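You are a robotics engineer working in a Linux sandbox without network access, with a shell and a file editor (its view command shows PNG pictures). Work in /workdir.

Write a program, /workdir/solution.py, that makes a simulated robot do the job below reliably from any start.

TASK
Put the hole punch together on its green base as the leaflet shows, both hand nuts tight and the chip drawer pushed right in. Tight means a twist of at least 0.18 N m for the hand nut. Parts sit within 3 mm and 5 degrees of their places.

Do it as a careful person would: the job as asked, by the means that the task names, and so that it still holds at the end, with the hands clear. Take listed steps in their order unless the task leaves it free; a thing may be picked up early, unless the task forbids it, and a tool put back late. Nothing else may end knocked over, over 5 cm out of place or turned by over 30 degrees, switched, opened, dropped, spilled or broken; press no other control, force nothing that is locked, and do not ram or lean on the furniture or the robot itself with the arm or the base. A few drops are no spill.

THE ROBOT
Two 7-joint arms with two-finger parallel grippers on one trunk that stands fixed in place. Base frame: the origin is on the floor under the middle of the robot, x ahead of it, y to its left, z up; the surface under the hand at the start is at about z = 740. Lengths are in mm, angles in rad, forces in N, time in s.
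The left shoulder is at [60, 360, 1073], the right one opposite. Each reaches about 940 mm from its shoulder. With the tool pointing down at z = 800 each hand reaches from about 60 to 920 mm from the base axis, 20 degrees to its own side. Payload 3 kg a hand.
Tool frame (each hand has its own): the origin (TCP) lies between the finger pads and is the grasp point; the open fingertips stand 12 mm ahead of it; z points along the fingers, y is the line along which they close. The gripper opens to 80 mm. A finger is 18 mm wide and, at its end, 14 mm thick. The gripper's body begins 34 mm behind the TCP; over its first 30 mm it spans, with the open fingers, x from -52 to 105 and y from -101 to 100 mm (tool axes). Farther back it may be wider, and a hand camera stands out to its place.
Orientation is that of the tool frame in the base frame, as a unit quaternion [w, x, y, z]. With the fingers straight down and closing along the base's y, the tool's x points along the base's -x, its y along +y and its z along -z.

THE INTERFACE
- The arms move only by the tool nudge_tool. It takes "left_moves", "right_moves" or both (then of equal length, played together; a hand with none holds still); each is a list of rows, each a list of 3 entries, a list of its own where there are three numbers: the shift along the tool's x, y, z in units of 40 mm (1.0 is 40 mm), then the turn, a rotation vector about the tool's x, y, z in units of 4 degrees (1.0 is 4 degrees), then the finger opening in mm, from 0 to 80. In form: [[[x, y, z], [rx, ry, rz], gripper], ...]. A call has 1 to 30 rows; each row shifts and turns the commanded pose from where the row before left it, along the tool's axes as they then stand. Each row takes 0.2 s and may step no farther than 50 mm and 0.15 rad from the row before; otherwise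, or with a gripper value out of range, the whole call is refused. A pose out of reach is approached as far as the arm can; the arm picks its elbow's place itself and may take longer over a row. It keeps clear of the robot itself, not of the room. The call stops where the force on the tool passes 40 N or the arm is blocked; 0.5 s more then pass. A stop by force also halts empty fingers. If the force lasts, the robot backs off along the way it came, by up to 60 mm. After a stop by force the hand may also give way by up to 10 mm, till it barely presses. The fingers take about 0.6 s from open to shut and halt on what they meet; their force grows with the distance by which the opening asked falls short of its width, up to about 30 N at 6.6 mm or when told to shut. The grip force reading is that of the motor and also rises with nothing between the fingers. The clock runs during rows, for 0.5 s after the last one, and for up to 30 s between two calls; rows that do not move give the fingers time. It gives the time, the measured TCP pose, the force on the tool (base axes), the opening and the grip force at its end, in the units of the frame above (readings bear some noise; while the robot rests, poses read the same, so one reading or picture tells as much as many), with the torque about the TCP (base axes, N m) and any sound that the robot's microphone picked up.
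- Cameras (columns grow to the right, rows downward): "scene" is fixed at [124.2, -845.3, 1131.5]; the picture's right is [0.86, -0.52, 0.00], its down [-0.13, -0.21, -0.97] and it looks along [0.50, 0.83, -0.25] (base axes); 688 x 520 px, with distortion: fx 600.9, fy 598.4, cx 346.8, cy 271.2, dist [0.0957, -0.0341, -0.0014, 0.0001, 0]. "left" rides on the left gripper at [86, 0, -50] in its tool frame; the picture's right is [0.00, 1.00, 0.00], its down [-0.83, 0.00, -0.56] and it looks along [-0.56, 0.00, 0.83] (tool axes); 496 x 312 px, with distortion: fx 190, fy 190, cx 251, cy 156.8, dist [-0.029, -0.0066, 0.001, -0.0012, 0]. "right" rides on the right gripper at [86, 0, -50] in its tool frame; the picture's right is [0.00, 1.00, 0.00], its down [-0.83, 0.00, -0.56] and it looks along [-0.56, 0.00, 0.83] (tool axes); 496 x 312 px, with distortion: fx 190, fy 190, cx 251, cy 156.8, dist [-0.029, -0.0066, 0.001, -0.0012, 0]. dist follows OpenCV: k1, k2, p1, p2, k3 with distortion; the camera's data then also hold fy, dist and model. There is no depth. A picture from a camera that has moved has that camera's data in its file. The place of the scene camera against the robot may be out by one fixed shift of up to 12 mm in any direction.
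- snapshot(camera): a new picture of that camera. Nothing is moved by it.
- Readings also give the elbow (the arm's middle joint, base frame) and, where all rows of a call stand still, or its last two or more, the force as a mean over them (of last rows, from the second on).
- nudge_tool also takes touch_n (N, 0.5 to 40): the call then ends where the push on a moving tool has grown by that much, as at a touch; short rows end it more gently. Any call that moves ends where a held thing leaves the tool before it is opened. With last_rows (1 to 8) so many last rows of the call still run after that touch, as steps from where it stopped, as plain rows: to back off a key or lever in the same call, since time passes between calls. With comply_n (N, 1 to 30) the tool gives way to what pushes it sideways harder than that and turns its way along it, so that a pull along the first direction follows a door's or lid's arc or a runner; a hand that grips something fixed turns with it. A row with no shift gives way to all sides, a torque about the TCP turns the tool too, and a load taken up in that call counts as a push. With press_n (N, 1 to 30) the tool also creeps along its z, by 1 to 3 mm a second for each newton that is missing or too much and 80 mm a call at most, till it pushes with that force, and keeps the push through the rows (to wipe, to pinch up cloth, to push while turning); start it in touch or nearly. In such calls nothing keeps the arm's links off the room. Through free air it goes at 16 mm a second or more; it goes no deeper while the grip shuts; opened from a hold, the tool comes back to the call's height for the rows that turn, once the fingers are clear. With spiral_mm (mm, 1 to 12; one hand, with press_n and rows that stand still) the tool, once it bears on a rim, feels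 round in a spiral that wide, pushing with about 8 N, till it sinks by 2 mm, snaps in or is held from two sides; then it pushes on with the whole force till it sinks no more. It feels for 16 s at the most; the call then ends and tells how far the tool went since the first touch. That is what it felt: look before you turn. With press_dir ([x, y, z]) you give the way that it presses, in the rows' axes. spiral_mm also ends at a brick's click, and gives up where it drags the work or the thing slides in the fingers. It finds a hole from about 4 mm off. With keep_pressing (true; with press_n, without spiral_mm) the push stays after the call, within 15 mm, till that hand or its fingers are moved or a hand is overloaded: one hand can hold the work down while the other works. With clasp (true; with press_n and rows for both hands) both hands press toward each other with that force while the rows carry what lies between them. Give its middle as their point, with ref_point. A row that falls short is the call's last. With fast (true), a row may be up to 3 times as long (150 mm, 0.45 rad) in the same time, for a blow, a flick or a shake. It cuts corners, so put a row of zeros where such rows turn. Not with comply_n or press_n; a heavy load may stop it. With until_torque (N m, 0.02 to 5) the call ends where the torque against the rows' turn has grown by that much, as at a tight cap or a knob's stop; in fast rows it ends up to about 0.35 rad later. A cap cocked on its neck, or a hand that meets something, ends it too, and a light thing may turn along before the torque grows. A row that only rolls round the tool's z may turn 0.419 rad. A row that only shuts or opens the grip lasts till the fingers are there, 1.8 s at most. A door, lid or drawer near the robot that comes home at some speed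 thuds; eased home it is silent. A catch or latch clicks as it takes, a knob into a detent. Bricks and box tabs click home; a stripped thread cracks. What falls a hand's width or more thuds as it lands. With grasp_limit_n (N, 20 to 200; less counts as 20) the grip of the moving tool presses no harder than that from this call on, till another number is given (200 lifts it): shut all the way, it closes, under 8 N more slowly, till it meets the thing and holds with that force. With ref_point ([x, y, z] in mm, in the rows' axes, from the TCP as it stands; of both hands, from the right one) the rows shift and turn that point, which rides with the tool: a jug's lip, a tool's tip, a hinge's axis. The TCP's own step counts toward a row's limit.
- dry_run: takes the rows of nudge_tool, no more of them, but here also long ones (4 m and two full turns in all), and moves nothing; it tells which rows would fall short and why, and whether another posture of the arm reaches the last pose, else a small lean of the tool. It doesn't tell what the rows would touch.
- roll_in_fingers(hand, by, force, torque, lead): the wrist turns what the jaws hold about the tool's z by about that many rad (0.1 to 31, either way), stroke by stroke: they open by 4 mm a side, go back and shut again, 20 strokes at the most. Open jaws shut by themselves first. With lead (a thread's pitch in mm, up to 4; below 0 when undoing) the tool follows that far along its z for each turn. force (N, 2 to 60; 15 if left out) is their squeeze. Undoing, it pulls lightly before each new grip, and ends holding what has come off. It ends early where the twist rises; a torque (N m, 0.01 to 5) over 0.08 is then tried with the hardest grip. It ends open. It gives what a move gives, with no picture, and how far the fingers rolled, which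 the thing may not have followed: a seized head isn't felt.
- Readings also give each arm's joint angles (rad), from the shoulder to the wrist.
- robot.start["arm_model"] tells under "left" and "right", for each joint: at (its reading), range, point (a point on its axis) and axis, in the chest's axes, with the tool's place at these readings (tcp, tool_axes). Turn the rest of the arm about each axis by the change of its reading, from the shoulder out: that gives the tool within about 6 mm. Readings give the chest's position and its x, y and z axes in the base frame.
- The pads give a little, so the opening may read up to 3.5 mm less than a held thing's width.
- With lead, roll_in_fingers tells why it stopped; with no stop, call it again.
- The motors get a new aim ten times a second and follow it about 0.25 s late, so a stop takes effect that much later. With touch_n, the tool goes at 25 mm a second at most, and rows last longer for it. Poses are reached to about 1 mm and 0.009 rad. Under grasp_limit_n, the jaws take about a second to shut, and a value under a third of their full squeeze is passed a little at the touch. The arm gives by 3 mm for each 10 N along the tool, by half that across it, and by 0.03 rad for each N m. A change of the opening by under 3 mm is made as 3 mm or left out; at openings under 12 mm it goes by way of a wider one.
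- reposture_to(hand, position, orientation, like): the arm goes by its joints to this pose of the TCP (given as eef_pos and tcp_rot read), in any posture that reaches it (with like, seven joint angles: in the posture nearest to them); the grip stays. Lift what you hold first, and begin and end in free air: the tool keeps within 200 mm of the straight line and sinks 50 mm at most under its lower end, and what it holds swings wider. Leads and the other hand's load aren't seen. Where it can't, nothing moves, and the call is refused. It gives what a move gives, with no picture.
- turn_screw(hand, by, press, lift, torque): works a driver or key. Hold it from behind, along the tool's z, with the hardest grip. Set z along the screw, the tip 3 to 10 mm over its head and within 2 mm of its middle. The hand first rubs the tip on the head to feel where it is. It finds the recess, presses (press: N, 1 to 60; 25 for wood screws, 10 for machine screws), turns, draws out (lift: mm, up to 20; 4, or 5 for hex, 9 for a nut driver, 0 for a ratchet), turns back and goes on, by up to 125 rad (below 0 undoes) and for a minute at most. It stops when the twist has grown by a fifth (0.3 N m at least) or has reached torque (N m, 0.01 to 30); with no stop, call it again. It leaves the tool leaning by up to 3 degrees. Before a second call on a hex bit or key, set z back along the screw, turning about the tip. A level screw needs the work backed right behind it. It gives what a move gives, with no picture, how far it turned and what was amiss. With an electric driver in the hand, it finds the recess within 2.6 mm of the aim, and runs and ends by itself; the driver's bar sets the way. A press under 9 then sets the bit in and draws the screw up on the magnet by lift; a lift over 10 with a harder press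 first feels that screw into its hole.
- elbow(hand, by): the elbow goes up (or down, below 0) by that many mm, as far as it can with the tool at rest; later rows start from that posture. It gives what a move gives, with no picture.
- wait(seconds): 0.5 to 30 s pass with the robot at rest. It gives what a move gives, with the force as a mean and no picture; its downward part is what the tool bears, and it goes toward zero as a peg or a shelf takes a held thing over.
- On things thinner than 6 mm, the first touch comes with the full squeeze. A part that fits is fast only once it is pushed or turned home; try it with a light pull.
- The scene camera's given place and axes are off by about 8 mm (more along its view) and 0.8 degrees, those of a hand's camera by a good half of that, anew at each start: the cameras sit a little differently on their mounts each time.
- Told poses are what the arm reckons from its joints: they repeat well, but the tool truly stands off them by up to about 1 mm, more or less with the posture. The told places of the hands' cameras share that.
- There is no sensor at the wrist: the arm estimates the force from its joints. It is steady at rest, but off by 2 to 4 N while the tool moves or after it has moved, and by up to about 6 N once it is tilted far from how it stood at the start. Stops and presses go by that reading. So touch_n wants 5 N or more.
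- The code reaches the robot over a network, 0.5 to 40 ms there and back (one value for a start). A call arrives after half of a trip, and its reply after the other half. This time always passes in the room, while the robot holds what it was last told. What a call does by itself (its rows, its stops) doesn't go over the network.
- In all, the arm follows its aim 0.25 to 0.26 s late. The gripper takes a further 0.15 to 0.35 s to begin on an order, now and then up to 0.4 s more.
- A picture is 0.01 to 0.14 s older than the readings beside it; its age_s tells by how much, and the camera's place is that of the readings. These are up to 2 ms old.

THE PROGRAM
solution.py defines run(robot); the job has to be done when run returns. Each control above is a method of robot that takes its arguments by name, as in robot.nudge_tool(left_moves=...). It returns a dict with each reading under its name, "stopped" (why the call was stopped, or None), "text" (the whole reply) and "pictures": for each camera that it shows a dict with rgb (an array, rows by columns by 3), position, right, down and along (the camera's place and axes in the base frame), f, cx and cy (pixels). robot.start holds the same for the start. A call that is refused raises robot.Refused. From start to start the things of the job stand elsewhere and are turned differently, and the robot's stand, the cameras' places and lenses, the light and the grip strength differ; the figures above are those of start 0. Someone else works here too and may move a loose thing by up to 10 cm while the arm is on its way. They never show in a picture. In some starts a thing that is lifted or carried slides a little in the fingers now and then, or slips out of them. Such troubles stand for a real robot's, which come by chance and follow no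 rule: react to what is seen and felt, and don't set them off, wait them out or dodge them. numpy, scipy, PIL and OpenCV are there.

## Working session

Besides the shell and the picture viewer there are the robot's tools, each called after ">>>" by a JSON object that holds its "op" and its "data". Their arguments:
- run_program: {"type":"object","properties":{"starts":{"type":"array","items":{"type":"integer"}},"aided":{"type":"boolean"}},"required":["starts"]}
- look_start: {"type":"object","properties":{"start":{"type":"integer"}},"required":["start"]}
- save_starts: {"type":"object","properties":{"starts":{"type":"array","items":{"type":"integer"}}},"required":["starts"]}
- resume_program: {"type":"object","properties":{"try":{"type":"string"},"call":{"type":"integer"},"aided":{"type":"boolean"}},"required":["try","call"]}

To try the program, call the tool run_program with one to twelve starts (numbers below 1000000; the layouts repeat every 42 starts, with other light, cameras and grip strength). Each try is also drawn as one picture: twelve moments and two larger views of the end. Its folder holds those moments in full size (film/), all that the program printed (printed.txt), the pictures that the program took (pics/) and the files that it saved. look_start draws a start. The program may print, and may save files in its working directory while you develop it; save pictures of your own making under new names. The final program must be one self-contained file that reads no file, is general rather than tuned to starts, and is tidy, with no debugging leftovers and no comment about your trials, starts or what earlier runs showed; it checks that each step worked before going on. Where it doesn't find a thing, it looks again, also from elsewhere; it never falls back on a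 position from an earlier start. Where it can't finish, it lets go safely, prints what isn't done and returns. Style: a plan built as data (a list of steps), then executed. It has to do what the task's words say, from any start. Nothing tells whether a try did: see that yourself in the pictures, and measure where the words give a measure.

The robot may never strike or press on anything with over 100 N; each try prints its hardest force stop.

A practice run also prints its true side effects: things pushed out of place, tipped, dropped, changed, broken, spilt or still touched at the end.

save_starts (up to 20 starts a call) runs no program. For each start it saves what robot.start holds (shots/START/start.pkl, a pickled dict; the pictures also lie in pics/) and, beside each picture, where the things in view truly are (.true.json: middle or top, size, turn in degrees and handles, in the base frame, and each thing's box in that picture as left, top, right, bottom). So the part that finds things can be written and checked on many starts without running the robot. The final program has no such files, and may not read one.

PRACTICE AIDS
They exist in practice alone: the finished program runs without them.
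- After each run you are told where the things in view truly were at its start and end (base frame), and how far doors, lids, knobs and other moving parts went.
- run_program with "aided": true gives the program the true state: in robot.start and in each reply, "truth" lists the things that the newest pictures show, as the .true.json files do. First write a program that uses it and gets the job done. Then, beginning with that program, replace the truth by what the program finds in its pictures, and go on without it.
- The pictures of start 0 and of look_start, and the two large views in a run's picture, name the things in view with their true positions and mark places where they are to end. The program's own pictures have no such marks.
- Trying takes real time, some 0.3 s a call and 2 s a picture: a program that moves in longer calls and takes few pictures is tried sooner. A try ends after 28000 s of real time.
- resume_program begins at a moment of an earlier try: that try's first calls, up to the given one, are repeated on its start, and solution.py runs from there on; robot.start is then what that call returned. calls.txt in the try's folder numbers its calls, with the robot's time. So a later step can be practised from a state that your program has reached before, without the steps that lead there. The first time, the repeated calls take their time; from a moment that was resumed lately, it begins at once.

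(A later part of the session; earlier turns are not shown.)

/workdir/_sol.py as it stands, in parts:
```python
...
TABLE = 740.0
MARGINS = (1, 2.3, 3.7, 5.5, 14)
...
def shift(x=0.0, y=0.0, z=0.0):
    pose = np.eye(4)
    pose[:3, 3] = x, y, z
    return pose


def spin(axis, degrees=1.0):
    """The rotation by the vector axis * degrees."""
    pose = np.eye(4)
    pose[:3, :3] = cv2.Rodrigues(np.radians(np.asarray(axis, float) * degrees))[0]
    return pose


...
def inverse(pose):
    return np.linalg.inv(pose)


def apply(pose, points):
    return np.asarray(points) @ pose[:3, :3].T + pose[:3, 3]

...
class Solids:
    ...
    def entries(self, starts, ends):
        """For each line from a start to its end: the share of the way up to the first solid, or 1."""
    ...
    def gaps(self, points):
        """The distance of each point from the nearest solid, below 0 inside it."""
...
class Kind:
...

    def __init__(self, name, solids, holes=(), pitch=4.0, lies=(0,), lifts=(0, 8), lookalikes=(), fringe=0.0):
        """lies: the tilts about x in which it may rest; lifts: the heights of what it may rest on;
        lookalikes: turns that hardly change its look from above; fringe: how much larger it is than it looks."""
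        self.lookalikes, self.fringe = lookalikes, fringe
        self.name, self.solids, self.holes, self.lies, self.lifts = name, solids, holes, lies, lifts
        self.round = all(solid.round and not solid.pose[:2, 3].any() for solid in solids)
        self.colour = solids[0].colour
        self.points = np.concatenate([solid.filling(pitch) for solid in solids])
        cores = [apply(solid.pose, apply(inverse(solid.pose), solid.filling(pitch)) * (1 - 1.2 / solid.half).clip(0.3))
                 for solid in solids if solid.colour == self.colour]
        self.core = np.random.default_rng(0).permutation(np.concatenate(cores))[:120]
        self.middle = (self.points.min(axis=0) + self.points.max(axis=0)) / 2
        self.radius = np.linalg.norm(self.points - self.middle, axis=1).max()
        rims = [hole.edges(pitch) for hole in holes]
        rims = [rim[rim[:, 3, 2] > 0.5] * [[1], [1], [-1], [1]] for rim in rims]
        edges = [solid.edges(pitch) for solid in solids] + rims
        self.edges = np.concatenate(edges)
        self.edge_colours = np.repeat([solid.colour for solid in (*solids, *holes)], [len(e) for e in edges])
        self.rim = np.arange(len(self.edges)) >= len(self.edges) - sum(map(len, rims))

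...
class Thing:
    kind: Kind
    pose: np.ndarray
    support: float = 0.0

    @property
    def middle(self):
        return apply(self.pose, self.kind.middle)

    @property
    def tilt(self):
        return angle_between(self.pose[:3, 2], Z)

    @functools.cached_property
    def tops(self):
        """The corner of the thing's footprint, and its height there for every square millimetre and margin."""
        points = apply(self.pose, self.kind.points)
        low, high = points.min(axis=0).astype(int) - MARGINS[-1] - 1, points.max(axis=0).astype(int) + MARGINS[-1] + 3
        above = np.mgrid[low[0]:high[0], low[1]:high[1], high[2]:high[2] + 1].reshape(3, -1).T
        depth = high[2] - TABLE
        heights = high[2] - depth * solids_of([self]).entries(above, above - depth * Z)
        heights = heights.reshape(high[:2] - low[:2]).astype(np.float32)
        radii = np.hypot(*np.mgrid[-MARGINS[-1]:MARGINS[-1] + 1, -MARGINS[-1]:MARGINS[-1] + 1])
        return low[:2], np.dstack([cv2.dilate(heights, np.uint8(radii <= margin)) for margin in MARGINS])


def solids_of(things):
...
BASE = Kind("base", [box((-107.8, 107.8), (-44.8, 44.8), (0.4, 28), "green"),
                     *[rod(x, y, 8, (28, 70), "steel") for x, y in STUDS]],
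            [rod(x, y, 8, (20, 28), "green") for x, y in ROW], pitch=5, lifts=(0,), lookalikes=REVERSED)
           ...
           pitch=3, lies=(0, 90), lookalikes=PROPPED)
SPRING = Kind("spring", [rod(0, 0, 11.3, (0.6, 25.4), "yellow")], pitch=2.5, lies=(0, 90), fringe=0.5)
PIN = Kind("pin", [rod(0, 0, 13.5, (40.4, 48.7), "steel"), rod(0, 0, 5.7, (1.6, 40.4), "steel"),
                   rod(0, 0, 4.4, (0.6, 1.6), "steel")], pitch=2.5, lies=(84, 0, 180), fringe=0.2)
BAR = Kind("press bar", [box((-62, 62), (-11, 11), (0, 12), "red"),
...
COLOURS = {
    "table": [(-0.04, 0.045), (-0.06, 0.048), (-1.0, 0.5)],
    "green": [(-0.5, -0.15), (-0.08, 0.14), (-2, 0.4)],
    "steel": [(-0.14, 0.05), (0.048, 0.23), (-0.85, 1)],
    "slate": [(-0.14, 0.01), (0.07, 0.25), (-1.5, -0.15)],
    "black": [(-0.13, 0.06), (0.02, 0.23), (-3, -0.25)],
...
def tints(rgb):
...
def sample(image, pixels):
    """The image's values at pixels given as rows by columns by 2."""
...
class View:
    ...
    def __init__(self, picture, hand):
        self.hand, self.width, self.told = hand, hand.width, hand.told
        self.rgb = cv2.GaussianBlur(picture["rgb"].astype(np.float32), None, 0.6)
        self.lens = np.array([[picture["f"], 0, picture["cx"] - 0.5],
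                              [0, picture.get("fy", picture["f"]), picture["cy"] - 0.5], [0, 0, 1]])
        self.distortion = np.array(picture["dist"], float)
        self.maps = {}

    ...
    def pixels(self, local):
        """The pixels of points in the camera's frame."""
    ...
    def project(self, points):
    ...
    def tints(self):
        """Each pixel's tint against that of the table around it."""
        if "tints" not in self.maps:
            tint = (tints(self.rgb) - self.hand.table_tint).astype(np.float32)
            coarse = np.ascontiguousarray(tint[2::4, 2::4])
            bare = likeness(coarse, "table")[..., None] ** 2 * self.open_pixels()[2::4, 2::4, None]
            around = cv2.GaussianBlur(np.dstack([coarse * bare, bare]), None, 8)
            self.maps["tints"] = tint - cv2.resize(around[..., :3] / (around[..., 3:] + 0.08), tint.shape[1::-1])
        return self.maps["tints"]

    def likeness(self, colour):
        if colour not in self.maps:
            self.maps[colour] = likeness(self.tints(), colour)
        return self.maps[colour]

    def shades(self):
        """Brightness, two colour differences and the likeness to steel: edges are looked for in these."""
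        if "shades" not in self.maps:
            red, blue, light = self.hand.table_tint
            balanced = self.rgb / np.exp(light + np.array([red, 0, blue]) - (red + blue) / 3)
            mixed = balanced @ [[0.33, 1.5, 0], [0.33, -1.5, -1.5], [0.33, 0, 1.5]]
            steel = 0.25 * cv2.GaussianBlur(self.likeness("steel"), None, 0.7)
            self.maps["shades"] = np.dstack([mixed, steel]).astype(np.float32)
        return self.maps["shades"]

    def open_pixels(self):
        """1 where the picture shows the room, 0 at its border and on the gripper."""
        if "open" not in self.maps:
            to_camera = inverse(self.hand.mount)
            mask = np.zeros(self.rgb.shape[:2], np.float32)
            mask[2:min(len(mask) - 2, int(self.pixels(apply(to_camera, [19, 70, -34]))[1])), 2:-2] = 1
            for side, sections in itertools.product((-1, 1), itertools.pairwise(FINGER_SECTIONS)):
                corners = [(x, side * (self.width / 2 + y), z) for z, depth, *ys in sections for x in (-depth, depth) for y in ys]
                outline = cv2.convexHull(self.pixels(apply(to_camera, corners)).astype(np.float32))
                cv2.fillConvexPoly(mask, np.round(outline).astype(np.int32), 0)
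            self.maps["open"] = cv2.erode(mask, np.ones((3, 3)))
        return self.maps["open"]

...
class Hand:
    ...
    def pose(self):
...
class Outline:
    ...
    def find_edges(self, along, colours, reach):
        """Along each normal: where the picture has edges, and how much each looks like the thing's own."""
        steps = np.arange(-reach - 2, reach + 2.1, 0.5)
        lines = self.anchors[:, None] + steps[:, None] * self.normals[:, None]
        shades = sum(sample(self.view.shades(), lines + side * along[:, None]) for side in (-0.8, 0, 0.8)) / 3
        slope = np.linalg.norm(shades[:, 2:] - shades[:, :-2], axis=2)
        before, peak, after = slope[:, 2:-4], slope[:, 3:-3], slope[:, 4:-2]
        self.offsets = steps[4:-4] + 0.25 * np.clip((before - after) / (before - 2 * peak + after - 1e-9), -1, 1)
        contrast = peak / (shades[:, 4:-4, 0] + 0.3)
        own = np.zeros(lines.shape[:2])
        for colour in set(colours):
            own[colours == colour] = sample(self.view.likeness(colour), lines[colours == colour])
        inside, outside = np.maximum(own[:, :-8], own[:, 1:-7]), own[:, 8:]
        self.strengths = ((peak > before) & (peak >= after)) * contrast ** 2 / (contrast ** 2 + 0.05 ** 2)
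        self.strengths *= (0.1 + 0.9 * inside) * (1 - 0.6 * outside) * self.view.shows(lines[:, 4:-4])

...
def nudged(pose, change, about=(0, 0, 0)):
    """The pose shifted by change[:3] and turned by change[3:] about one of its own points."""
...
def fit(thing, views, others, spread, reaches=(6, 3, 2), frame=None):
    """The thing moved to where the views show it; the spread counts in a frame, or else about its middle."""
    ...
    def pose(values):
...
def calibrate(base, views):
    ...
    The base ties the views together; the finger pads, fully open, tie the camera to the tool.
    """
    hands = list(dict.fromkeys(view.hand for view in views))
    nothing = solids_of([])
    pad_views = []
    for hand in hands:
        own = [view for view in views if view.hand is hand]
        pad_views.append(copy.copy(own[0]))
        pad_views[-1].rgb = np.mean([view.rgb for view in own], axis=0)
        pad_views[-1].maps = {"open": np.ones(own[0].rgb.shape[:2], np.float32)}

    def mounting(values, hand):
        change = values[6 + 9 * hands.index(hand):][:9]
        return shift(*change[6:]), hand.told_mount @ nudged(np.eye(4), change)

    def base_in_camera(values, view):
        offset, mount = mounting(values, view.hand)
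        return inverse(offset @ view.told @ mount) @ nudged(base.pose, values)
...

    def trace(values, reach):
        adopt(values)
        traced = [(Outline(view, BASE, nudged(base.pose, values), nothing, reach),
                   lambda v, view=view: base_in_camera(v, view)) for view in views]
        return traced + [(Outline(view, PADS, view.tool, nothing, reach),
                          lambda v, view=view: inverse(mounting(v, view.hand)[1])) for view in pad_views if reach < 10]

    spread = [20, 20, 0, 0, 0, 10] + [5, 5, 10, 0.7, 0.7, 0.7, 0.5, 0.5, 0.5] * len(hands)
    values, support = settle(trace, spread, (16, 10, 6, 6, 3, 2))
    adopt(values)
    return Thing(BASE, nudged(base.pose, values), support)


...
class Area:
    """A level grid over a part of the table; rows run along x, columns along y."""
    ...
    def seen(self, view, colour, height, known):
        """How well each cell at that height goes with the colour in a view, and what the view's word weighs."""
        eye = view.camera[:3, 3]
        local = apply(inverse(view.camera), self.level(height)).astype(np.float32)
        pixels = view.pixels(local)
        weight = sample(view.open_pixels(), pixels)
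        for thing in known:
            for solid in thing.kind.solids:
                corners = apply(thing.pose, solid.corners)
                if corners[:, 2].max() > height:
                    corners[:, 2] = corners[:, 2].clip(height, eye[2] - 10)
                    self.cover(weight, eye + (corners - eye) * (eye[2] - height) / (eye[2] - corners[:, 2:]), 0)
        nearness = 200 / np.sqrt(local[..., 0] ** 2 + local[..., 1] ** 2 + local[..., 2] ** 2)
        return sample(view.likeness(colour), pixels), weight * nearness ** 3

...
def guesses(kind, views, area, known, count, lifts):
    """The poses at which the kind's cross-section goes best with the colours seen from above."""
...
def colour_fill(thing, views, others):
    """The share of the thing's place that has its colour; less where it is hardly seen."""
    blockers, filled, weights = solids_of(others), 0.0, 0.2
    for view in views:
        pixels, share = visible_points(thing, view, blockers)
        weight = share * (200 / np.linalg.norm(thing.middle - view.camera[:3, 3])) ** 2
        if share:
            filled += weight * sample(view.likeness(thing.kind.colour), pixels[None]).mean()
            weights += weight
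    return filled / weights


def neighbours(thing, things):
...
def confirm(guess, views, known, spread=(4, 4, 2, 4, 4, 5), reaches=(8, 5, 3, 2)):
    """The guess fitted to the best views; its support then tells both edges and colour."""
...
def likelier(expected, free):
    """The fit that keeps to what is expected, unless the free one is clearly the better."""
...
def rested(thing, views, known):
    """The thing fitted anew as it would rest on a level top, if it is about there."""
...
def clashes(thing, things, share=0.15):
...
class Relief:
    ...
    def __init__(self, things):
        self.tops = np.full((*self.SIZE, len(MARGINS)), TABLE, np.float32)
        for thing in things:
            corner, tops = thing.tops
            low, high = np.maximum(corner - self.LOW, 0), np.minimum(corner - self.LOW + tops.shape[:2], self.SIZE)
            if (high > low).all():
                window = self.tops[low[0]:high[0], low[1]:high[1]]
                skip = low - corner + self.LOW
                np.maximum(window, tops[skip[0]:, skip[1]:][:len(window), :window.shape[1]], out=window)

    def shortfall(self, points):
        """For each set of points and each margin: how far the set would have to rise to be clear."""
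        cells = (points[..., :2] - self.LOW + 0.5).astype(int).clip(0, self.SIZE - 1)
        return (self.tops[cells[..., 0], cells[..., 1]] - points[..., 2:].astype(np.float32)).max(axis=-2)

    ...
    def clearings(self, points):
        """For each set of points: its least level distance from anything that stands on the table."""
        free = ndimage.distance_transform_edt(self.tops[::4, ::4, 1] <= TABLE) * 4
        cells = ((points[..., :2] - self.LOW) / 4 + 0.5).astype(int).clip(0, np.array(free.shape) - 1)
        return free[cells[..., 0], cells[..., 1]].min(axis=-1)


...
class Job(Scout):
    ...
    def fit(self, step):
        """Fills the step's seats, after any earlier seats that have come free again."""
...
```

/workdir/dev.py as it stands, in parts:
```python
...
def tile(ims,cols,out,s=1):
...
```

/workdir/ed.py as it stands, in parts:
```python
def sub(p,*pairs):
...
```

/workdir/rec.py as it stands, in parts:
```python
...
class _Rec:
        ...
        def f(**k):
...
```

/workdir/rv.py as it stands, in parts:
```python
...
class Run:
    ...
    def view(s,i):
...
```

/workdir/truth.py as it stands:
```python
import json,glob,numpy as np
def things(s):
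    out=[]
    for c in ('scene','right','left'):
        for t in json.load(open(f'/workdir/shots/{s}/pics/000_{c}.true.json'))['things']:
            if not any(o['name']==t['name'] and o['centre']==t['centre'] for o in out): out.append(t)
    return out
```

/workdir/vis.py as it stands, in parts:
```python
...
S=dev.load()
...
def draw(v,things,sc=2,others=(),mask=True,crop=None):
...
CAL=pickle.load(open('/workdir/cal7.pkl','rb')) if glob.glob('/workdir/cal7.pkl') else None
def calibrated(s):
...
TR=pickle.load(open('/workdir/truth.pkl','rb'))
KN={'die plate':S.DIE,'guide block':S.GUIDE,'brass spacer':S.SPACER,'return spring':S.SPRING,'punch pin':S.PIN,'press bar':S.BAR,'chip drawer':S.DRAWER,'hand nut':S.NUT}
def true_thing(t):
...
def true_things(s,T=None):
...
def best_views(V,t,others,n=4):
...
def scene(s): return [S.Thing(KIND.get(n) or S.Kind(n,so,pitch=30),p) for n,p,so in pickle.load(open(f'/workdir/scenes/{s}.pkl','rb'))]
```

View /workdir/v/a.png

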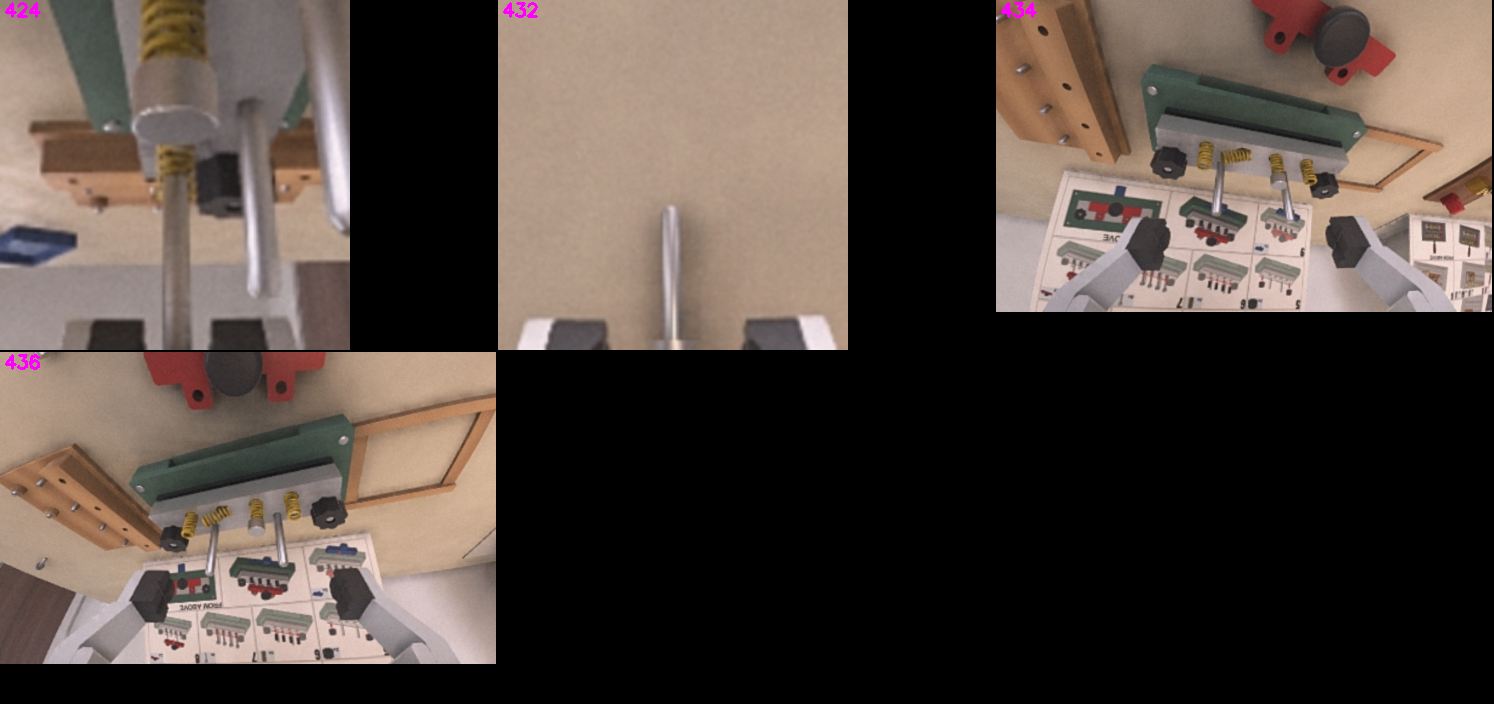

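```bash
cd /workdir && cat ed.py && cat > e1.py <<'E'
from ed import sub
# memory: relief in lazily zeroed heights above the table
sub('15','''        heights = high[2] - depth * solids_of([self]).entries(above, above - depth * Z)
        heights = heights.reshape(high[:2] - low[:2]).astype(np.float32)
''','''        heights = depth * (1 - solids_of([self]).entries(above, above - depth * Z))
        heights = (heights + self.kind.headroom * (heights > 0)).reshape(high[:2] - low[:2]).astype(np.float32)
''','''"""The corner of the thing's footprint, and its height there for every square millimetre and margin."""''',
'''"""The corner of the thing's footprint, and its height over the table for every square millimetre and margin."""''',
'''lookalikes=(), fringe=0.0):''','''lookalikes=(), fringe=0.0, headroom=0.0):''',
'''        lookalikes: turns that hardly change its look from above; fringe: how much larger it is than it looks."""
        self.lookalikes, self.fringe = lookalikes, fringe
''','''        lookalikes: turns that hardly change its look from above; fringe: how much larger it is than it looks;
        headroom: how far the hands keep above it."""
        self.lookalikes, self.fringe, self.headroom = lookalikes, fringe, headroom
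''','''lies=(0, 90), fringe=0.5)''','''lies=(0, 90), fringe=0.5, headroom=3.5)''','''lies=(84, 0, 180), fringe=0.2)''','''lies=(84, 0, 180), fringe=0.2, headroom=2)''')
sub('50','''np.full((*self.SIZE, len(MARGINS)), TABLE, np.float32)''','''np.zeros((*self.SIZE, len(MARGINS)), np.float32)''',
'''- points[..., 2:].astype(np.float32)).max''','''- np.float32(points[..., 2:] - TABLE)).max''',
'''self.tops[::4, ::4, 1] <= TABLE''','''self.tops[::4, ::4, 1] <= 0''')
# memory: views
sub('30','''        self.rgb = cv2.GaussianBlur(picture["rgb"].astype(np.float32), None, 0.6)
''','''        self.raw = picture["rgb"]
''','''    @property
    def tool(self):''','''    @property
    def rgb(self):
        return cv2.GaussianBlur(self.raw.astype(np.float32), None, 0.6)

    @property
    def tool(self):''','''        if "tints" not in self.maps:
            tint = (tints(self.rgb) - self.hand.table_tint).astype(np.float32)
            coarse = np.ascontiguousarray(tint[2::4, 2::4])
            bare = likeness(coarse, "table")[..., None] ** 2 * self.open_pixels()[2::4, 2::4, None]
            around = cv2.GaussianBlur(np.dstack([coarse * bare, bare]), None, 8)
            self.maps["tints"] = tint - cv2.resize(around[..., :3] / (around[..., 3:] + 0.08), tint.shape[1::-1])
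        return self.maps["tints"]

    def likeness(self, colour):
        if colour not in self.maps:
            self.maps[colour] = likeness(self.tints(), colour)
        return self.maps[colour]
''','''        tint = (tints(self.rgb) - self.hand.table_tint).astype(np.float32)
        coarse = np.ascontiguousarray(tint[2::4, 2::4])
        bare = likeness(coarse, "table")[..., None] ** 2 * self.open_pixels()[2::4, 2::4, None]
        around = cv2.GaussianBlur(np.dstack([coarse * bare, bare]), None, 8)
        return tint - cv2.resize(around[..., :3] / (around[..., 3:] + 0.08), tint.shape[1::-1])

    def likeness(self, colour, pixels):
        """From 0 to 1: how well the picture goes with a colour at these pixels."""
        return sample(self.colours()[colour], pixels) / np.float32(255)

    def colours(self):
        if "colours" not in self.maps:
            tint = self.tints()
            self.maps["colours"] = {colour: np.uint8(255.9 * likeness(tint, colour)) for colour in COLOURS}
        return self.maps["colours"]
''','''0.25 * cv2.GaussianBlur(self.likeness("steel"), None, 0.7)''','''cv2.GaussianBlur(self.colours()["steel"] / 1020, None, 0.7)''',
'''np.zeros(self.rgb.shape[:2], np.float32)''','''np.zeros(self.raw.shape[:2], np.float32)''')
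sub('40','''sample(self.view.likeness(colour), lines[colours == colour])''','''self.view.likeness(colour, lines[colours == colour])''',
'''pad_views[-1].rgb = np.mean([view.rgb for view in own], axis=0)''','''pad_views[-1].raw = np.mean([view.raw for view in own], axis=0)''',
'''np.ones(own[0].rgb.shape[:2], np.float32)''','''np.ones(own[0].raw.shape[:2], np.float32)''','0.7, 0.5, 0.5, 0.5]','0.7, 0.35, 0.35, 0.35]')
sub('45','''sample(view.likeness(colour), pixels), weight''','''view.likeness(colour, pixels), weight''',
'''sample(view.likeness(thing.kind.colour), pixels[None]).mean()''','''view.likeness(thing.kind.colour, pixels[None]).mean()''')
E
python e1.py; grep -n "likeness(\|\.rgb\|tops" src/*.py vis.py det.py stuck.py; cat det.py; cat vis.py
```

```text
def sub(p,*pairs):
    p='/workdir/src/'+[f for f in __import__('os').listdir('/workdir/src') if f.startswith(p)][0]
    s=open(p).read()
    for a,b in zip(pairs[::2],pairs[1::2]):
        assert s.count(a)==1,(p,a,s.count(a))
        s=s.replace(a,b)
    open(p,'w').write(s)
src/15_solids.py:132:    def tops(self):
src/30_camera.py:19:def likeness(tint, colour):
src/30_camera.py:93:        tint = (tints(self.rgb) - self.hand.table_tint).astype(np.float32)
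src/30_camera.py:95:        bare = likeness(coarse, "table")[..., None] ** 2 * self.open_pixels()[2::4, 2::4, None]
src/30_camera.py:99:    def likeness(self, colour, pixels):
src/30_camera.py:106:            self.maps["colours"] = {colour: np.uint8(255.9 * likeness(tint, colour)) for colour in COLOURS}
src/30_camera.py:113:            balanced = self.rgb / np.exp(light + np.array([red, 0, blue]) - (red + blue) / 3)
src/35_hand.py:32:        upper = np.concatenate([tints(view.rgb[:200:4, ::4]).reshape(-1, 3) for view in views])
src/40_fit.py:40:            own[colours == colour] = self.view.likeness(colour, lines[colours == colour])
src/45_find.py:35:        return view.likeness(colour, pixels), weight * nearness ** 3
src/45_find.py:94:            filled += weight * view.likeness(thing.kind.colour, pixels[None]).mean()
src/50_room.py:41:        self.tops = np.zeros((*self.SIZE, len(MARGINS)), np.float32)
src/50_room.py:43:            corner, tops = thing.tops
src/50_room.py:44:            low, high = np.maximum(corner - self.LOW, 0), np.minimum(corner - self.LOW + tops.shape[:2], self.SIZE)
src/50_room.py:46:                window = self.tops[low[0]:high[0], low[1]:high[1]]
src/50_room.py:48:                np.maximum(window, tops[skip[0]:, skip[1]:][:len(window), :window.shape[1]], out=window)
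src/50_room.py:53:        return (self.tops[cells[..., 0], cells[..., 1]] - np.float32(points[..., 2:] - TABLE)).max(axis=-2)
src/50_room.py:61:        free = ndimage.distance_transform_edt(self.tops[::4, ::4, 1] <= 0) * 4
src/80_job.py:94:        """Pushes the load straight in, and feels for the hole if it stops on its rim; tells whether it got in."""
vis.py:12:        h.table_tint=S.commonest(np.concatenate([S.tints(v.rgb[:200:4,::4]).reshape(-1,3) for v in V if v.hand is h]),[.02,.02,.3])
vis.py:15:    im=cv2.resize(np.clip(v.rgb*(170/np.exp(v.hand.table_tint[2])),0,255).astype(np.uint8),None,fx=sc,fy=sc,interpolation=cv2.INTER_CUBIC)
stuck.py:5:    h=Relief(K).tops[...,0]-740; own=Relief([t]).tops[...,0]-740
from vis import *
globals().update({k:v for k,v in S.__dict__.items() if k[0]!='_'})
def err(f,T):
    c=[t for t in T if t.kind is f.kind]; t=min(c,key=lambda t:np.linalg.norm(t.middle-f.middle))
    d=np.linalg.norm(t.middle-f.middle); a=angle_between(t.pose[:3,2],f.pose[:3,2])
    if f.kind in(SPRING,NUT,SPACER,PIN): a=min(a,180-a)
    if t.tilt<60: a=abs(min(angle_between(Z,f.pose[:3,2]),180)-t.tilt)
    if not f.kind.round: m=2 if f.kind is REST else 1; a=max(a,abs(wrapped(m*(bearing(t.pose[:3,0])-bearing(f.pose[:3,0]))))/m)
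    return d,a
def one(s):
    H,V,L,b=calibrated(s); T=true_things(s); known=[b]; c=b.pose[:3,3]; area=Area(c-[330,570,0],c+[300,560,0]); out=[]; t0=time.time()
    for k,n in ((BOARD,1),(DIE,1),(GUIDE,1),(REST,1),(BAR,1),(DRAWER,1),(NUT,2),(SPACER,2),(SPRING,4),(PIN,4)):
        if k is NUT: known+=find_clutter(V,area,known)
        F=search(k,V,area,known,n,k.lifts); known+=F
        out.append((k.name,n,[(f.support,*err(f,T),f.pose) for f in F]))
    pickle.dump([(t.kind.name,t.pose,t.kind.solids if t.kind.name in('leaflet','tray') else None) for t in known],open(f'scenes/{s}.pkl','wb'))
    return s,out,time.time()-t0
if __name__=='__main__':
    from multiprocessing import Pool
    cv2.setNumThreads(1)
    ss=[int(a) for a in sys.argv[1:]] or range(42)
    R=Pool(2).map(one,ss,1); pickle.dump(R,open('det.pkl','wb')); print('time',np.mean([r[2] for r in R]))
    for i in range(10):
        good=[];bad=[];msg=[]
        for s,out,_ in R:
            name,n,F=out[i]
            for j,f in enumerate(F):
                ok=f[1]<4.5 and f[2]<(30 if i==9 else 10)
                (good if ok else bad).append(f[:3])
                if j<n and not ok: msg.append('%d(%.2f %.0fmm %.0fdeg)'%(s,*f[:3]))
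            if len(F)<n: msg.append('%d:only %d'%(s,len(F)))
        g=np.array(good+[(1,0,0)]); print(name,'good',len(g),'sup',np.percentile(g[:,0],[0,5,50]),'err',g[:,1:].mean(0),'false',np.sort([b[0] for b in bad if b[1]>10])[::-1][:4],*msg[:14])
import dev,glob,numpy as np,cv2,pickle,time,sys
from truth import things
S=dev.load()
class R: pass
def survey(s,d=None):
    L=dev.readlog(d or glob.glob(f'runs/*_start{4200+s}')[0]); r=R(); r.start=L[0][2]
    H={k:S.Hand(r,k) for k in S.SIDES}; V=[]
    for n,k,rep in L[1:]:
        if 'left_eef_pos' in rep: [h.read(rep) for h in H.values()]
        if n=='snapshot': V.append(S.View(rep['pictures'][k['camera']],H[k['camera']]))
    for k,h in H.items():
        h.table_tint=S.commonest(np.concatenate([S.tints(v.rgb[:200:4,::4]).reshape(-1,3) for v in V if v.hand is h]),[.02,.02,.3])
    return H,V,L
def draw(v,things,sc=2,others=(),mask=True,crop=None):
    im=cv2.resize(np.clip(v.rgb*(170/np.exp(v.hand.table_tint[2])),0,255).astype(np.uint8),None,fx=sc,fy=sc,interpolation=cv2.INTER_CUBIC)
    if mask:
        for c in cv2.findContours(cv2.resize((v.open_pixels()>.5).astype(np.uint8),None,fx=sc,fy=sc,interpolation=0),1,1)[0]: cv2.drawContours(im,[c],0,(0,255,255),1)
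    A=[]
    for t in things:
        o=S.Outline(v,t.kind,t.pose,S.solids_of([x for x in [*things,*others] if x is not t]),2)
        if not len(o.points): continue
        g,w=o.pull(np.zeros(len(o.points)),.6); A.append(o.anchors)
        for a,ww in zip(o.anchors,w):
            x,y=np.round((a+.5)*sc-.5).astype(int); im[max(y-1,0):y+1,max(x-1,0):x+1]=(0,255,0) if ww>.25 else (255,0,255)
    if crop:
        c=(v.project(things[0].middle)*sc).astype(int); im=cv2.getRectSubPix(im,(crop,crop),(float(c[0]),float(c[1])))
    return im
CAL=pickle.load(open('/workdir/cal7.pkl','rb')) if glob.glob('/workdir/cal7.pkl') else None
def calibrated(s):
    H,V,L=survey(s)
    for k in H: H[k].offset,H[k].mount=CAL[s][1][k]
    return H,V,L,S.Thing(S.BASE,CAL[s][2])
def truths(L,s=None):
    out=[]
    for t in [t for n,k,r in L for t in r.get('truth',[])]+(things(s) if s is not None else []):
        if not any(o['name']==t['name'] and np.linalg.norm(np.subtract(o['centre'],t['centre']))<4 for o in out): out.append(t)
    return out
TR=pickle.load(open('/workdir/truth.pkl','rb'))
KN={'die plate':S.DIE,'guide block':S.GUIDE,'brass spacer':S.SPACER,'return spring':S.SPRING,'punch pin':S.PIN,'press bar':S.BAR,'chip drawer':S.DRAWER,'hand nut':S.NUT}
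def true_thing(t):
    k=KN[t['name']]; R=S.spin(S.Z,t['yaw'])
    if t['tilt']>60: R=R@S.spin(S.X,t['tilt'])
    th=S.Thing(k,S.shift(*t['centre'])@R@S.shift(*-k.middle)); return th
def true_things(s,T=None):
    T=[true_thing(t) for t in (T or TR[s]) if t['name'] in KN]
    a,b=sorted([t for t in T if t.kind is S.SPACER],key=lambda t:t.pose[0,3])
    board=S.Thing(S.BOARD,S.shift(*b.pose[:2,3],740)@S.spin(S.Z,S.bearing(b.pose[:3,0])+90)@S.shift(22,46,0))
    d=[t for t in T if t.kind is S.DIE][0]; rest=S.Thing(S.REST,d.pose@S.shift(0,38,-8))
    return T+[board,rest]
def best_views(V,t,others,n=4):
    sc=[]
    for v in V:
        p=S.apply(t.pose,t.kind.points[::max(1,len(t.kind.points)//40)]); e=v.camera[:3,3]
        sc.append((v.shows(v.project(p))&~S.solids_of(others).crossed(p,e)).mean()**2/np.linalg.norm(t.middle-e))
    return [V[i] for i in np.argsort(sc)[::-1][:n] if sc[i]>0]
KIND={k.name:k for k in (S.BASE,S.BOARD,S.DIE,S.GUIDE,S.REST,S.BAR,S.DRAWER,S.NUT,S.SPACER,S.SPRING,S.PIN)}
def scene(s): return [S.Thing(KIND.get(n) or S.Kind(n,so,pitch=30),p) for n,p,so in pickle.load(open(f'/workdir/scenes/{s}.pkl','rb'))]
```

```bash
cd /workdir && export OMP_NUM_THREADS=1 OPENBLAS_NUM_THREADS=1 && sed -i 's/tops\[...,0\]-740/tops[...,0]/g' stuck.py && cat > t2.py <<'E'
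from vis import *
globals().update({k:v for k,v in S.__dict__.items() if k[0]!='_'})
ims=[]
for s in range(42):
    b=Thing(BASE,CAL[s][2]); out=[]
    for t in TR[s]:
        if t['name'] in KN:
            c=apply(inverse(b.pose),t['centre'])
            norm={'punch pin':[(5,84),(32,0),(33,0)],'return spring':[(6,90),(13,0),(21,0)],'hand nut':[(8,0),(16,0)]}.get(t['name'])
            if (abs(c[0])<108 and abs(c[1])<45) or norm and not any(abs(c[2]-z)<1.6 and abs(t['tilt']-a)<4 for z,a in norm): out.append((t['name'],c.round().tolist(),t['tilt']))
    if out: print(s,out)
for s,name in ((4,0),(24,0),(3,0)):
    H,V,L,b=calibrated(s); T=true_things(s)
    P=[t for t in TR[s] if t['name']=='punch pin' and (5<t['tilt']<60 or s==3 and t['centre'][2]>750)]
    print(s,P)
    t=true_thing(P[0])
    for v in best_views(t,V,[b],4): ims.append(draw(v,[t],3,mask=False,crop=300) if 0 else cv2.getRectSubPix(cv2.resize(v.raw,None,fx=3,fy=3,interpolation=cv2.INTER_CUBIC),(330,300),tuple(map(float,v.project(t.middle)*3))))
dev.tile(ims,4,'v/a.png')
E
python t2.py
```

```text
2 [('hand nut', [272.0, 18.0, 14.0], 29)]
3 [('punch pin', [212.0, -41.0, 13.0], 84)]
4 [('punch pin', [-95.0, -49.0, 24.0], 13)]
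6 [('punch pin', [210.0, -68.0, 13.0], 84)]
14 [('punch pin', [266.0, 35.0, 13.0], 84)]
16 [('punch pin', [133.0, -67.0, 9.0], 96)]
17 [('punch pin', [251.0, 74.0, 11.0], 90)]
18 [('punch pin', [231.0, 38.0, 13.0], 84), ('punch pin', [330.0, -90.0, 9.0], 75)]
24 [('punch pin', [-112.0, -32.0, 24.0], 13)]
25 [('hand nut', [244.0, 99.0, 12.0], 20)]
33 [('hand nut', [306.0, 10.0, 14.0], 26)]
36 [('punch pin', [281.0, -18.0, 9.0], 95), ('punch pin', [191.0, 27.0, 13.0], 84), ('hand nut', [267.0, 122.0, 14.0], 27)]
38 [('hand nut', [260.0, 74.0, 13.0], 24)]
40 [('punch pin', [306.0, -1.0, 9.0], 75)]
4 [{'name': 'punch pin', 'centre': [681.0, 45.0, 764.0], 'size': [14.0, 14.0, 49.0], 'yaw': 173.0, 'tilt': 13, 'foot_top_z': [739.0, 790.0]}]
24 [{'name': 'punch pin', 'centre': [548.0, 262.0, 764.0], 'size': [14.0, 14.0, 49.0], 'yaw': 131.0, 'tilt': 13, 'foot_top_z': [738.0, 790.0]}]
3 [{'name': 'punch pin', 'centre': [589.0, -112.0, 753.0], 'size': [14.0, 14.0, 49.0], 'yaw': -23.0, 'tilt': 84, 'foot_top_z': [744.0, 763.0]}]
```

View /workdir/v/a.png

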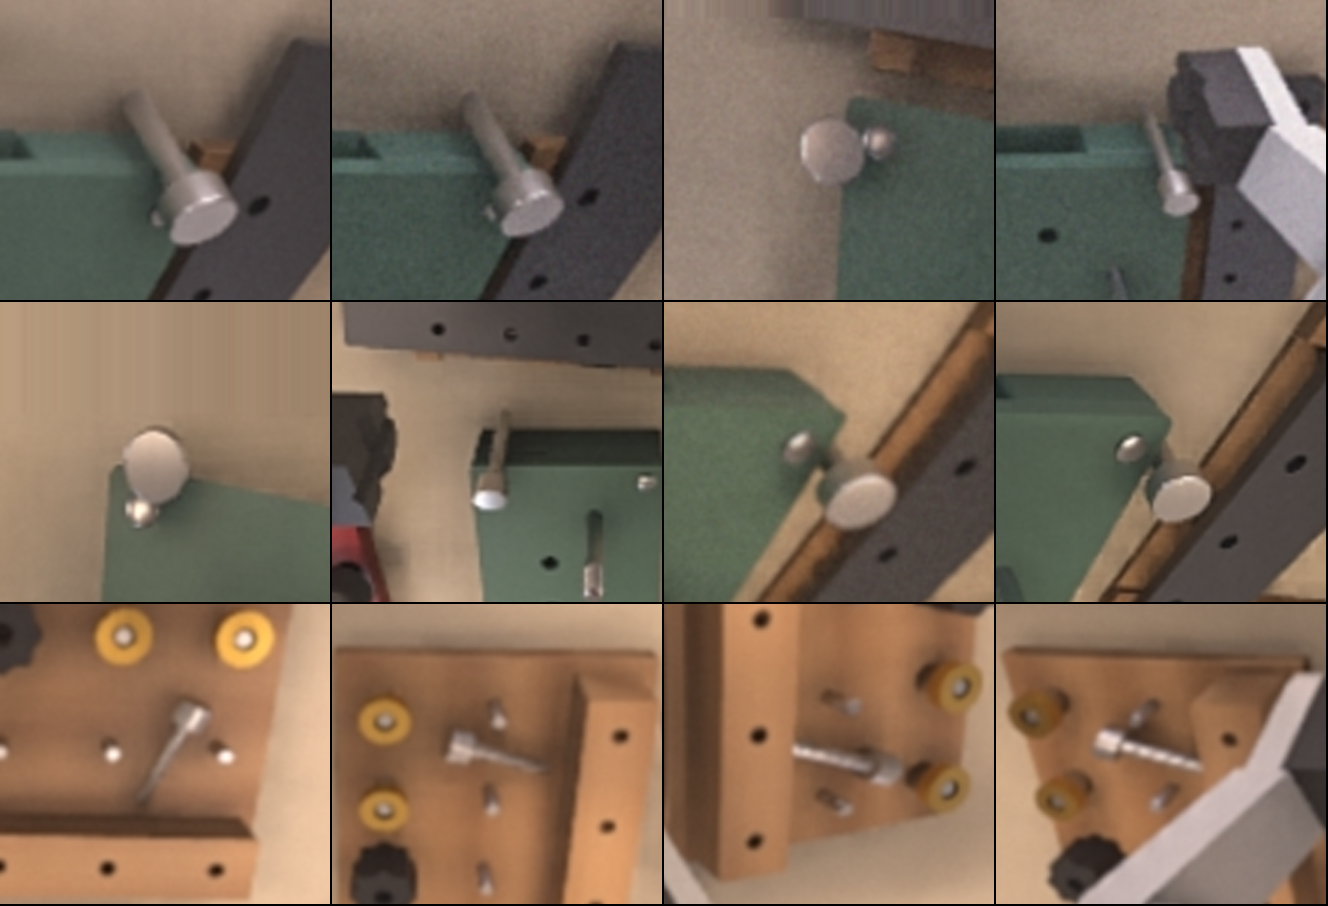

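```bash
cd /workdir && export OMP_NUM_THREADS=1 OPENBLAS_NUM_THREADS=1 && cat > t3.py <<'E'
from vis import *
import resource
globals().update({k:v for k,v in S.__dict__.items() if k[0]!='_'})
np.set_printoptions(precision=2,suppress=True,linewidth=200)
for s in (4,24,3,6,14,18):
    H,V,L,b=calibrated(s); K=[t for t in scene(s) if t.kind is not PIN]; c=b.pose[:3,3]; area=Area(c-[330,570,0],c+[300,560,0])
    P=[t for t in TR[s] if t['name']=='punch pin' and (5<t['tilt']<60 or t['centre'][2]>750)][0]
    t0=time.time(); G=guesses(PIN,V,area,K,300,PIN.lifts); t1=time.time()
    print(s,P['centre'],P['tilt'],len(G),'%.0fs'%(t1-t0))
    for i,g in enumerate(G):
        if np.linalg.norm(g.middle-P['centre'])<14:
            r=[confirm(g,V,K),confirm(g,V,K,(4,4,2,9,9,9))]
            print('  ',i,g.middle,round(g.tilt),'fill %.2f'%colour_fill(g,V,neighbours(g,K)),'clash',clashes(g,K,.3),*['| %s %d sup %.2f fill %.2f'%(x.middle-P['centre'],x.tilt,x.support,colour_fill(x,V,neighbours(x,K))) for x in r])
print(resource.getrusage(0).ru_maxrss/1e3)
E
python t3.py
```

```text
4 [681.0, 45.0, 764.0] 13 285 4s
   19 [686.43  44.49 764.25] 0 fill 0.76 clash True | [ 5.5   1.92 -0.61] 5 sup 0.21 fill 0.78 | [ 0.44 -0.07  0.22] 12 sup 0.15 fill 0.64
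   118 [686.43  44.49 772.25] 0 fill 0.71 clash False | [3.03 0.54 8.78] 10 sup 0.12 fill 0.67 | [2.97 0.5  8.87] 10 sup 0.12 fill 0.67
24 [548.0, 262.0, 764.0] 13 300 4s
   2 [548.12 255.54 764.25] 0 fill 0.75 clash True | [-1.1  -4.69  0.65] 5 sup 0.20 fill 0.78 | [-0.88 -3.77  0.51] 6 sup 0.21 fill 0.78
   9 [546.12 251.54 772.25] 0 fill 0.71 clash True | [-0.   -3.55  0.48] 6 sup 0.28 fill 0.78 | [ 0.05 -3.16  0.41] 7 sup 0.26 fill 0.78
   19 [544.12 263.54 764.25] 180 fill 0.48 clash False | [-2.26  0.18 -0.35] 175 sup 0.05 fill 0.58 | [-1.83  0.33  0.78] 173 sup 0.05 fill 0.56
   27 [544.12 263.54 772.25] 180 fill 0.46 clash False | [-1.08 -1.89  5.9 ] 177 sup 0.07 fill 0.72 | [-0.89 -1.78  6.38] 177 sup 0.06 fill 0.71
3 [589.0, -112.0, 753.0] 84 300 3s
   69 [ 589.95 -110.33  753.3 ] 84 fill 0.64 clash False | [0.01 1.19 2.6 ] 90 sup 0.09 fill 0.60 | [0.1  1.24 2.84] 91 sup 0.09 fill 0.59
   93 [ 583.95 -124.33  753.3 ] 84 fill 0.46 clash False | [ -5.86 -11.71   2.32] 84 sup 0.07 fill 0.50 | [ -5.84 -11.69   2.25] 85 sup 0.07 fill 0.50
6 [512.0, -160.0, 753.0] 84 288 4s
   3 [ 509.98 -156.16  753.3 ] 84 fill 0.82 clash False | [-1.07  0.37  0.63] 87 sup 0.33 fill 0.77 | [-1.08  0.38  0.6 ] 87 sup 0.32 fill 0.76
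14 [615.0, -266.0, 753.0] 84 300 4s
   0 [ 613.97 -266.19  753.3 ] 84 fill 0.83 clash False | [ 0.42 -0.12  0.69] 88 sup 0.40 fill 0.84 | [ 0.4  -0.06  0.71] 87 sup 0.40 fill 0.84
18 [618.0, -181.0, 753.0] 84 300 4s
   7 [ 617.85 -180.09  753.3 ] 84 fill 0.79 clash False | [-0.27 -0.09  0.77] 86 sup 0.34 fill 0.77 | [-0.29 -0.09  0.74] 87 sup 0.34 fill 0.77
246.696
```

```bash
cd /workdir && export OMP_NUM_THREADS=1 OPENBLAS_NUM_THREADS=1 && cat > e2.py <<'E'
from ed import sub
sub('15','''REVERSED = [(0, 0, 180)]
PROPPED = [(22, 0, 0), (-22, 0, 0), (0, 22, 0), (0, -22, 0)]
''','''def tipped(degrees, height):
    """Turns to four sides about a point on the part's axis."""
    return [shift(z=height) @ spin(axis, degrees) @ shift(z=-height) for axis in (X, -X, Y, -Y)]


REVERSED = [spin(Z, 180)]
''','lookalikes=PROPPED','lookalikes=tipped(22, 8)','''pitch=2.5, lies=(84, 0, 180), fringe=0.2, headroom=2)''','''
           pitch=2.5, lies=(84, 0, 180), lookalikes=tipped(12, 44.5), fringe=0.2, headroom=2)''','''"steel")], 
''','''"steel")],
''','lookalikes: turns that hardly','lookalikes: turns in its frame that hardly')
sub('45','''    if thing.kind is PIN:
        paper = solids_of([other for other in others if other.kind.name == "leaflet"])
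        thing.support *= 1 - 0.8 * (paper.gaps(apply(thing.pose, PIN.core)) < 9).mean()
    return thing
''','''    return thing
''','''    for guess in guesses(kind, views, area, known, 25 * count if kind is PIN else 3 * count + 5, lifts):
        sure = [thing for thing in found if thing.support > 0.25]
        if len(sure) < count and not clashes(guess, known + sure, 0.3) \\
                and colour_fill(guess, views, neighbours(guess, known + sure)) > (0.5 if kind is PIN else 0.35):
            tried = found + [confirm(Thing(kind, nudged(guess.pose, np.r_[0, 0, 0, turn], kind.middle)), views, known)
                             for turn in [(0, 0, 0), *kind.lookalikes]]
            found = []
            for thing in sorted(tried, key=lambda t: -t.support):
                if thing.support > 0.05 and not clashes(thing, known + found):
                    found.append(thing)
    return [rested(thing, views, known) for thing in found[:count]]
''','''    for guess in guesses(kind, views, area, known, 100 if kind is PIN else 3 * count + 5, lifts):
        sure = [thing for thing in found if thing.support > 0.25]
        if len(sure) >= count:
            break
        tried, found = found + [confirm(variant, views, known) for variant in variants(guess, views, known + sure)], []
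        for thing in sorted(tried, key=lambda thing: -thing.support * distinctness(thing, known)):
            if thing.support > 0.05 and not clashes(thing, known + found):
                found.append(thing)
    found = [rested(thing, views, known) for thing in found[:count]]
    return [Thing(kind, thing.pose, thing.support * distinctness(thing, known)) for thing in found]
''','''def search(''','''def variants(guess, views, known):
    """Those of the guess and its lookalikes that have room and about the right colour, and are worth a fit."""
    kind, others = guess.kind, neighbours(guess, known)
    things = [Thing(kind, guess.pose @ turn) for turn in (np.eye(4), *kind.lookalikes)]
    fills = np.array([0 if clashes(thing, others, 0.25) else colour_fill(thing, views, others) for thing in things])
    least, most = (0.5, 2 if guess.tilt < 45 else 1) if kind is PIN else (0.35, 5)
    return [things[i] for i in np.argsort(-fills)[:most] if fills[i] > least]


def distinctness(thing, known):
    """Less than 1 for a pin close to a larger thing of its own colour, whose edges may look like a pin."""
    alike = [other for other in known if thing.kind is PIN and other.kind is not PIN and other.kind.colour == PIN.colour]
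    return 1 - 0.75 * (solids_of(alike).gaps(apply(thing.pose, PIN.core)) < 9).mean()


def search(''','''abs(height - thing.middle[2]) > 5:''','''not -7 < thing.middle[2] - height < 5:''',
'''    return likelier(confirm(level, views, known, (2, 2, 0.1, 0.05, 0.05, 3), (5, 3, 2)), thing)''',
'''    level = confirm(level, views, known, (2, 2, 0.1, 0.05, 0.05, 3), (5, 3, 2))
    return level if apply(thing.pose, kind.points)[:, 2].min() < TABLE - 2 else likelier(level, thing)''')
E
python e2.py && time python det.py
```

```text
time 24.447551432110014
board good 43 sup [0.19 0.23 0.27] err [0.74 0.22] false []
die plate good 43 sup [0.31 0.33 0.38] err [0.61 0.23] false []
guide block good 38 sup [0.17 0.24 0.29] err [0.73 1.86] false [] 10(0.42 1mm 14deg) 15(0.36 1mm 13deg) 29(0.30 1mm 12deg) 33(0.24 1mm 13deg) 34(0.32 1mm 17deg)
slat rest good 43 sup [0.23 0.25 0.29] err [0.65 0.26] false []
press bar good 43 sup [0.21 0.23 0.28] err [0.54 0.23] false []
chip drawer good 43 sup [0.41 0.44 0.5 ] err [0.54 0.24] false []
hand nut good 80 sup [0.19 0.22 0.33] err [0.57 0.  ] false [] 2(0.36 1mm 28deg) 25(0.33 0mm 21deg) 33(0.27 2mm 22deg) 36(0.38 1mm 28deg) 38(0.31 1mm 22deg)
spacer good 85 sup [0.16 0.19 0.25] err [0.74 0.  ] false []
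spring good 168 sup [0.2  0.37 0.58] err [0.6  0.01] false [] 22(0.31 3mm 101deg)
pin good 166 sup [0.13 0.21 0.33] err [0.85 2.48] false [0.16 0.12 0.06] 3(0.12 261mm 89deg) 4(0.16 277mm 74deg) 34(0.06 256mm 87deg)
real	8m46.019s
user	16m55.062s
sys	0m6.573s
```

```bash
cd /workdir && export OMP_NUM_THREADS=1 OPENBLAS_NUM_THREADS=1 && cat > t3.py <<'E'
from vis import *
globals().update({k:v for k,v in S.__dict__.items() if k[0]!='_'})
np.set_printoptions(precision=2,suppress=True,linewidth=200)
ims=[]
def crop(t,V,K,n=2):
    for v in S.best_views(t,V,neighbours(t,K),n): ims.append(draw(v,[t],3,mask=False,crop=270))
for s,kind in ((4,PIN),(3,PIN),(34,PIN),(22,SPRING)):
    H,V,L,b=calibrated(s); A=scene(s); K=[t for t in A if t.kind is not kind and t.kind is not PIN]; c=b.pose[:3,3]; area=Area(c-[330,570,0],c+[300,560,0])
    F=[t for t in A if t.kind is kind]; T=[t for t in true_things(s) if t.kind is kind]
    bad=[f for f in F if min(np.linalg.norm(f.middle-t.middle)+abs(min(f.tilt,180-f.tilt)-min(t.tilt,180-t.tilt))/10 for t in T)>5.5]
    P=max(T,key=lambda t:min(np.linalg.norm(f.middle-t.middle)+abs(min(f.tilt,180-f.tilt)-min(t.tilt,180-t.tilt))/10 for f in F))
    print(s,'false',[(f.middle,f.tilt) for f in bad],'true',P.middle,P.tilt,distinctness(P,K))
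    crop(bad[0],V,K); crop(P,V,K,3)
    G=guesses(kind,V,area,K,300,kind.lifts)
    for i,g in enumerate(G):
        if np.linalg.norm(g.middle-P.middle)<14:
            r=[confirm(x,V,K) for x in variants(g,V,K)]
            print('  ',i,g.middle,round(g.tilt),*['| %s %d sup %.2f fill %.2f'%(x.middle-P.middle,x.tilt,x.support,colour_fill(x,V,neighbours(x,K))) for x in r])
dev.tile(ims,5,'v/a.png')
E
python t3.py
```

```text
4 false [(array([ 970.36, -622.5 ,  775.73]), np.float64(10.289673573592527))] true [681.  45. 764.] 0.0 1.0
   18 [686.43  44.49 764.25] 0 | [ 0.28 -0.31  0.58] 12 sup 0.12 fill 0.65
   122 [686.43  44.49 772.25] 0 | [5.88 4.42 7.53] 11 sup 0.13 fill 0.78 | [3.01 0.53 8.8 ] 10 sup 0.12 fill 0.67
3 false [(array([778.82, 181.87, 767.37]), np.float64(14.41487130507998))] true [ 589. -112.  753.] 84.0 1.0
   66 [ 589.95 -110.33  753.3 ] 84 | [0.01 1.38 1.15] 88 sup 0.08 fill 0.64
   92 [ 583.95 -124.33  753.3 ] 84
34 false [(array([807.42, 189.04, 745.27]), np.float64(84.0008369783968))] true [ 663. -118.  745.] 84.0 1.0
   11 [ 662.09 -122.11  745.3 ] 84 | [0.39 1.08 1.34] 83 sup 0.29 fill 0.78
   68 [ 662.09 -118.11  753.3 ] 84 | [0.37 1.16 1.48] 82 sup 0.29 fill 0.78
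22 false [(array([ 724.91, -370.46,  752.11]), np.float64(100.67564791954103))] true [ 724. -368.  753.] 0.0 1.0
   0 [ 724.28 -370.41  754.04] 90 | [ 0.91 -2.46 -0.89] 100 sup 0.31 fill 0.69
   2 [ 728.28 -374.41  746.04] 90 | [  4.6   -8.39 -11.17] 100 sup 0.23 fill 0.62
   4 [ 720.28 -362.41  760.9 ] 0 | [-2.93  3.8   6.77] 6 sup 0.42 fill 0.70
   6 [ 716.28 -356.41  752.9 ] 0
   7 [ 724.28 -368.41  752.9 ] 0 | [-0.05 -0.96 -0.72] 3 sup 0.49 fill 0.74
```

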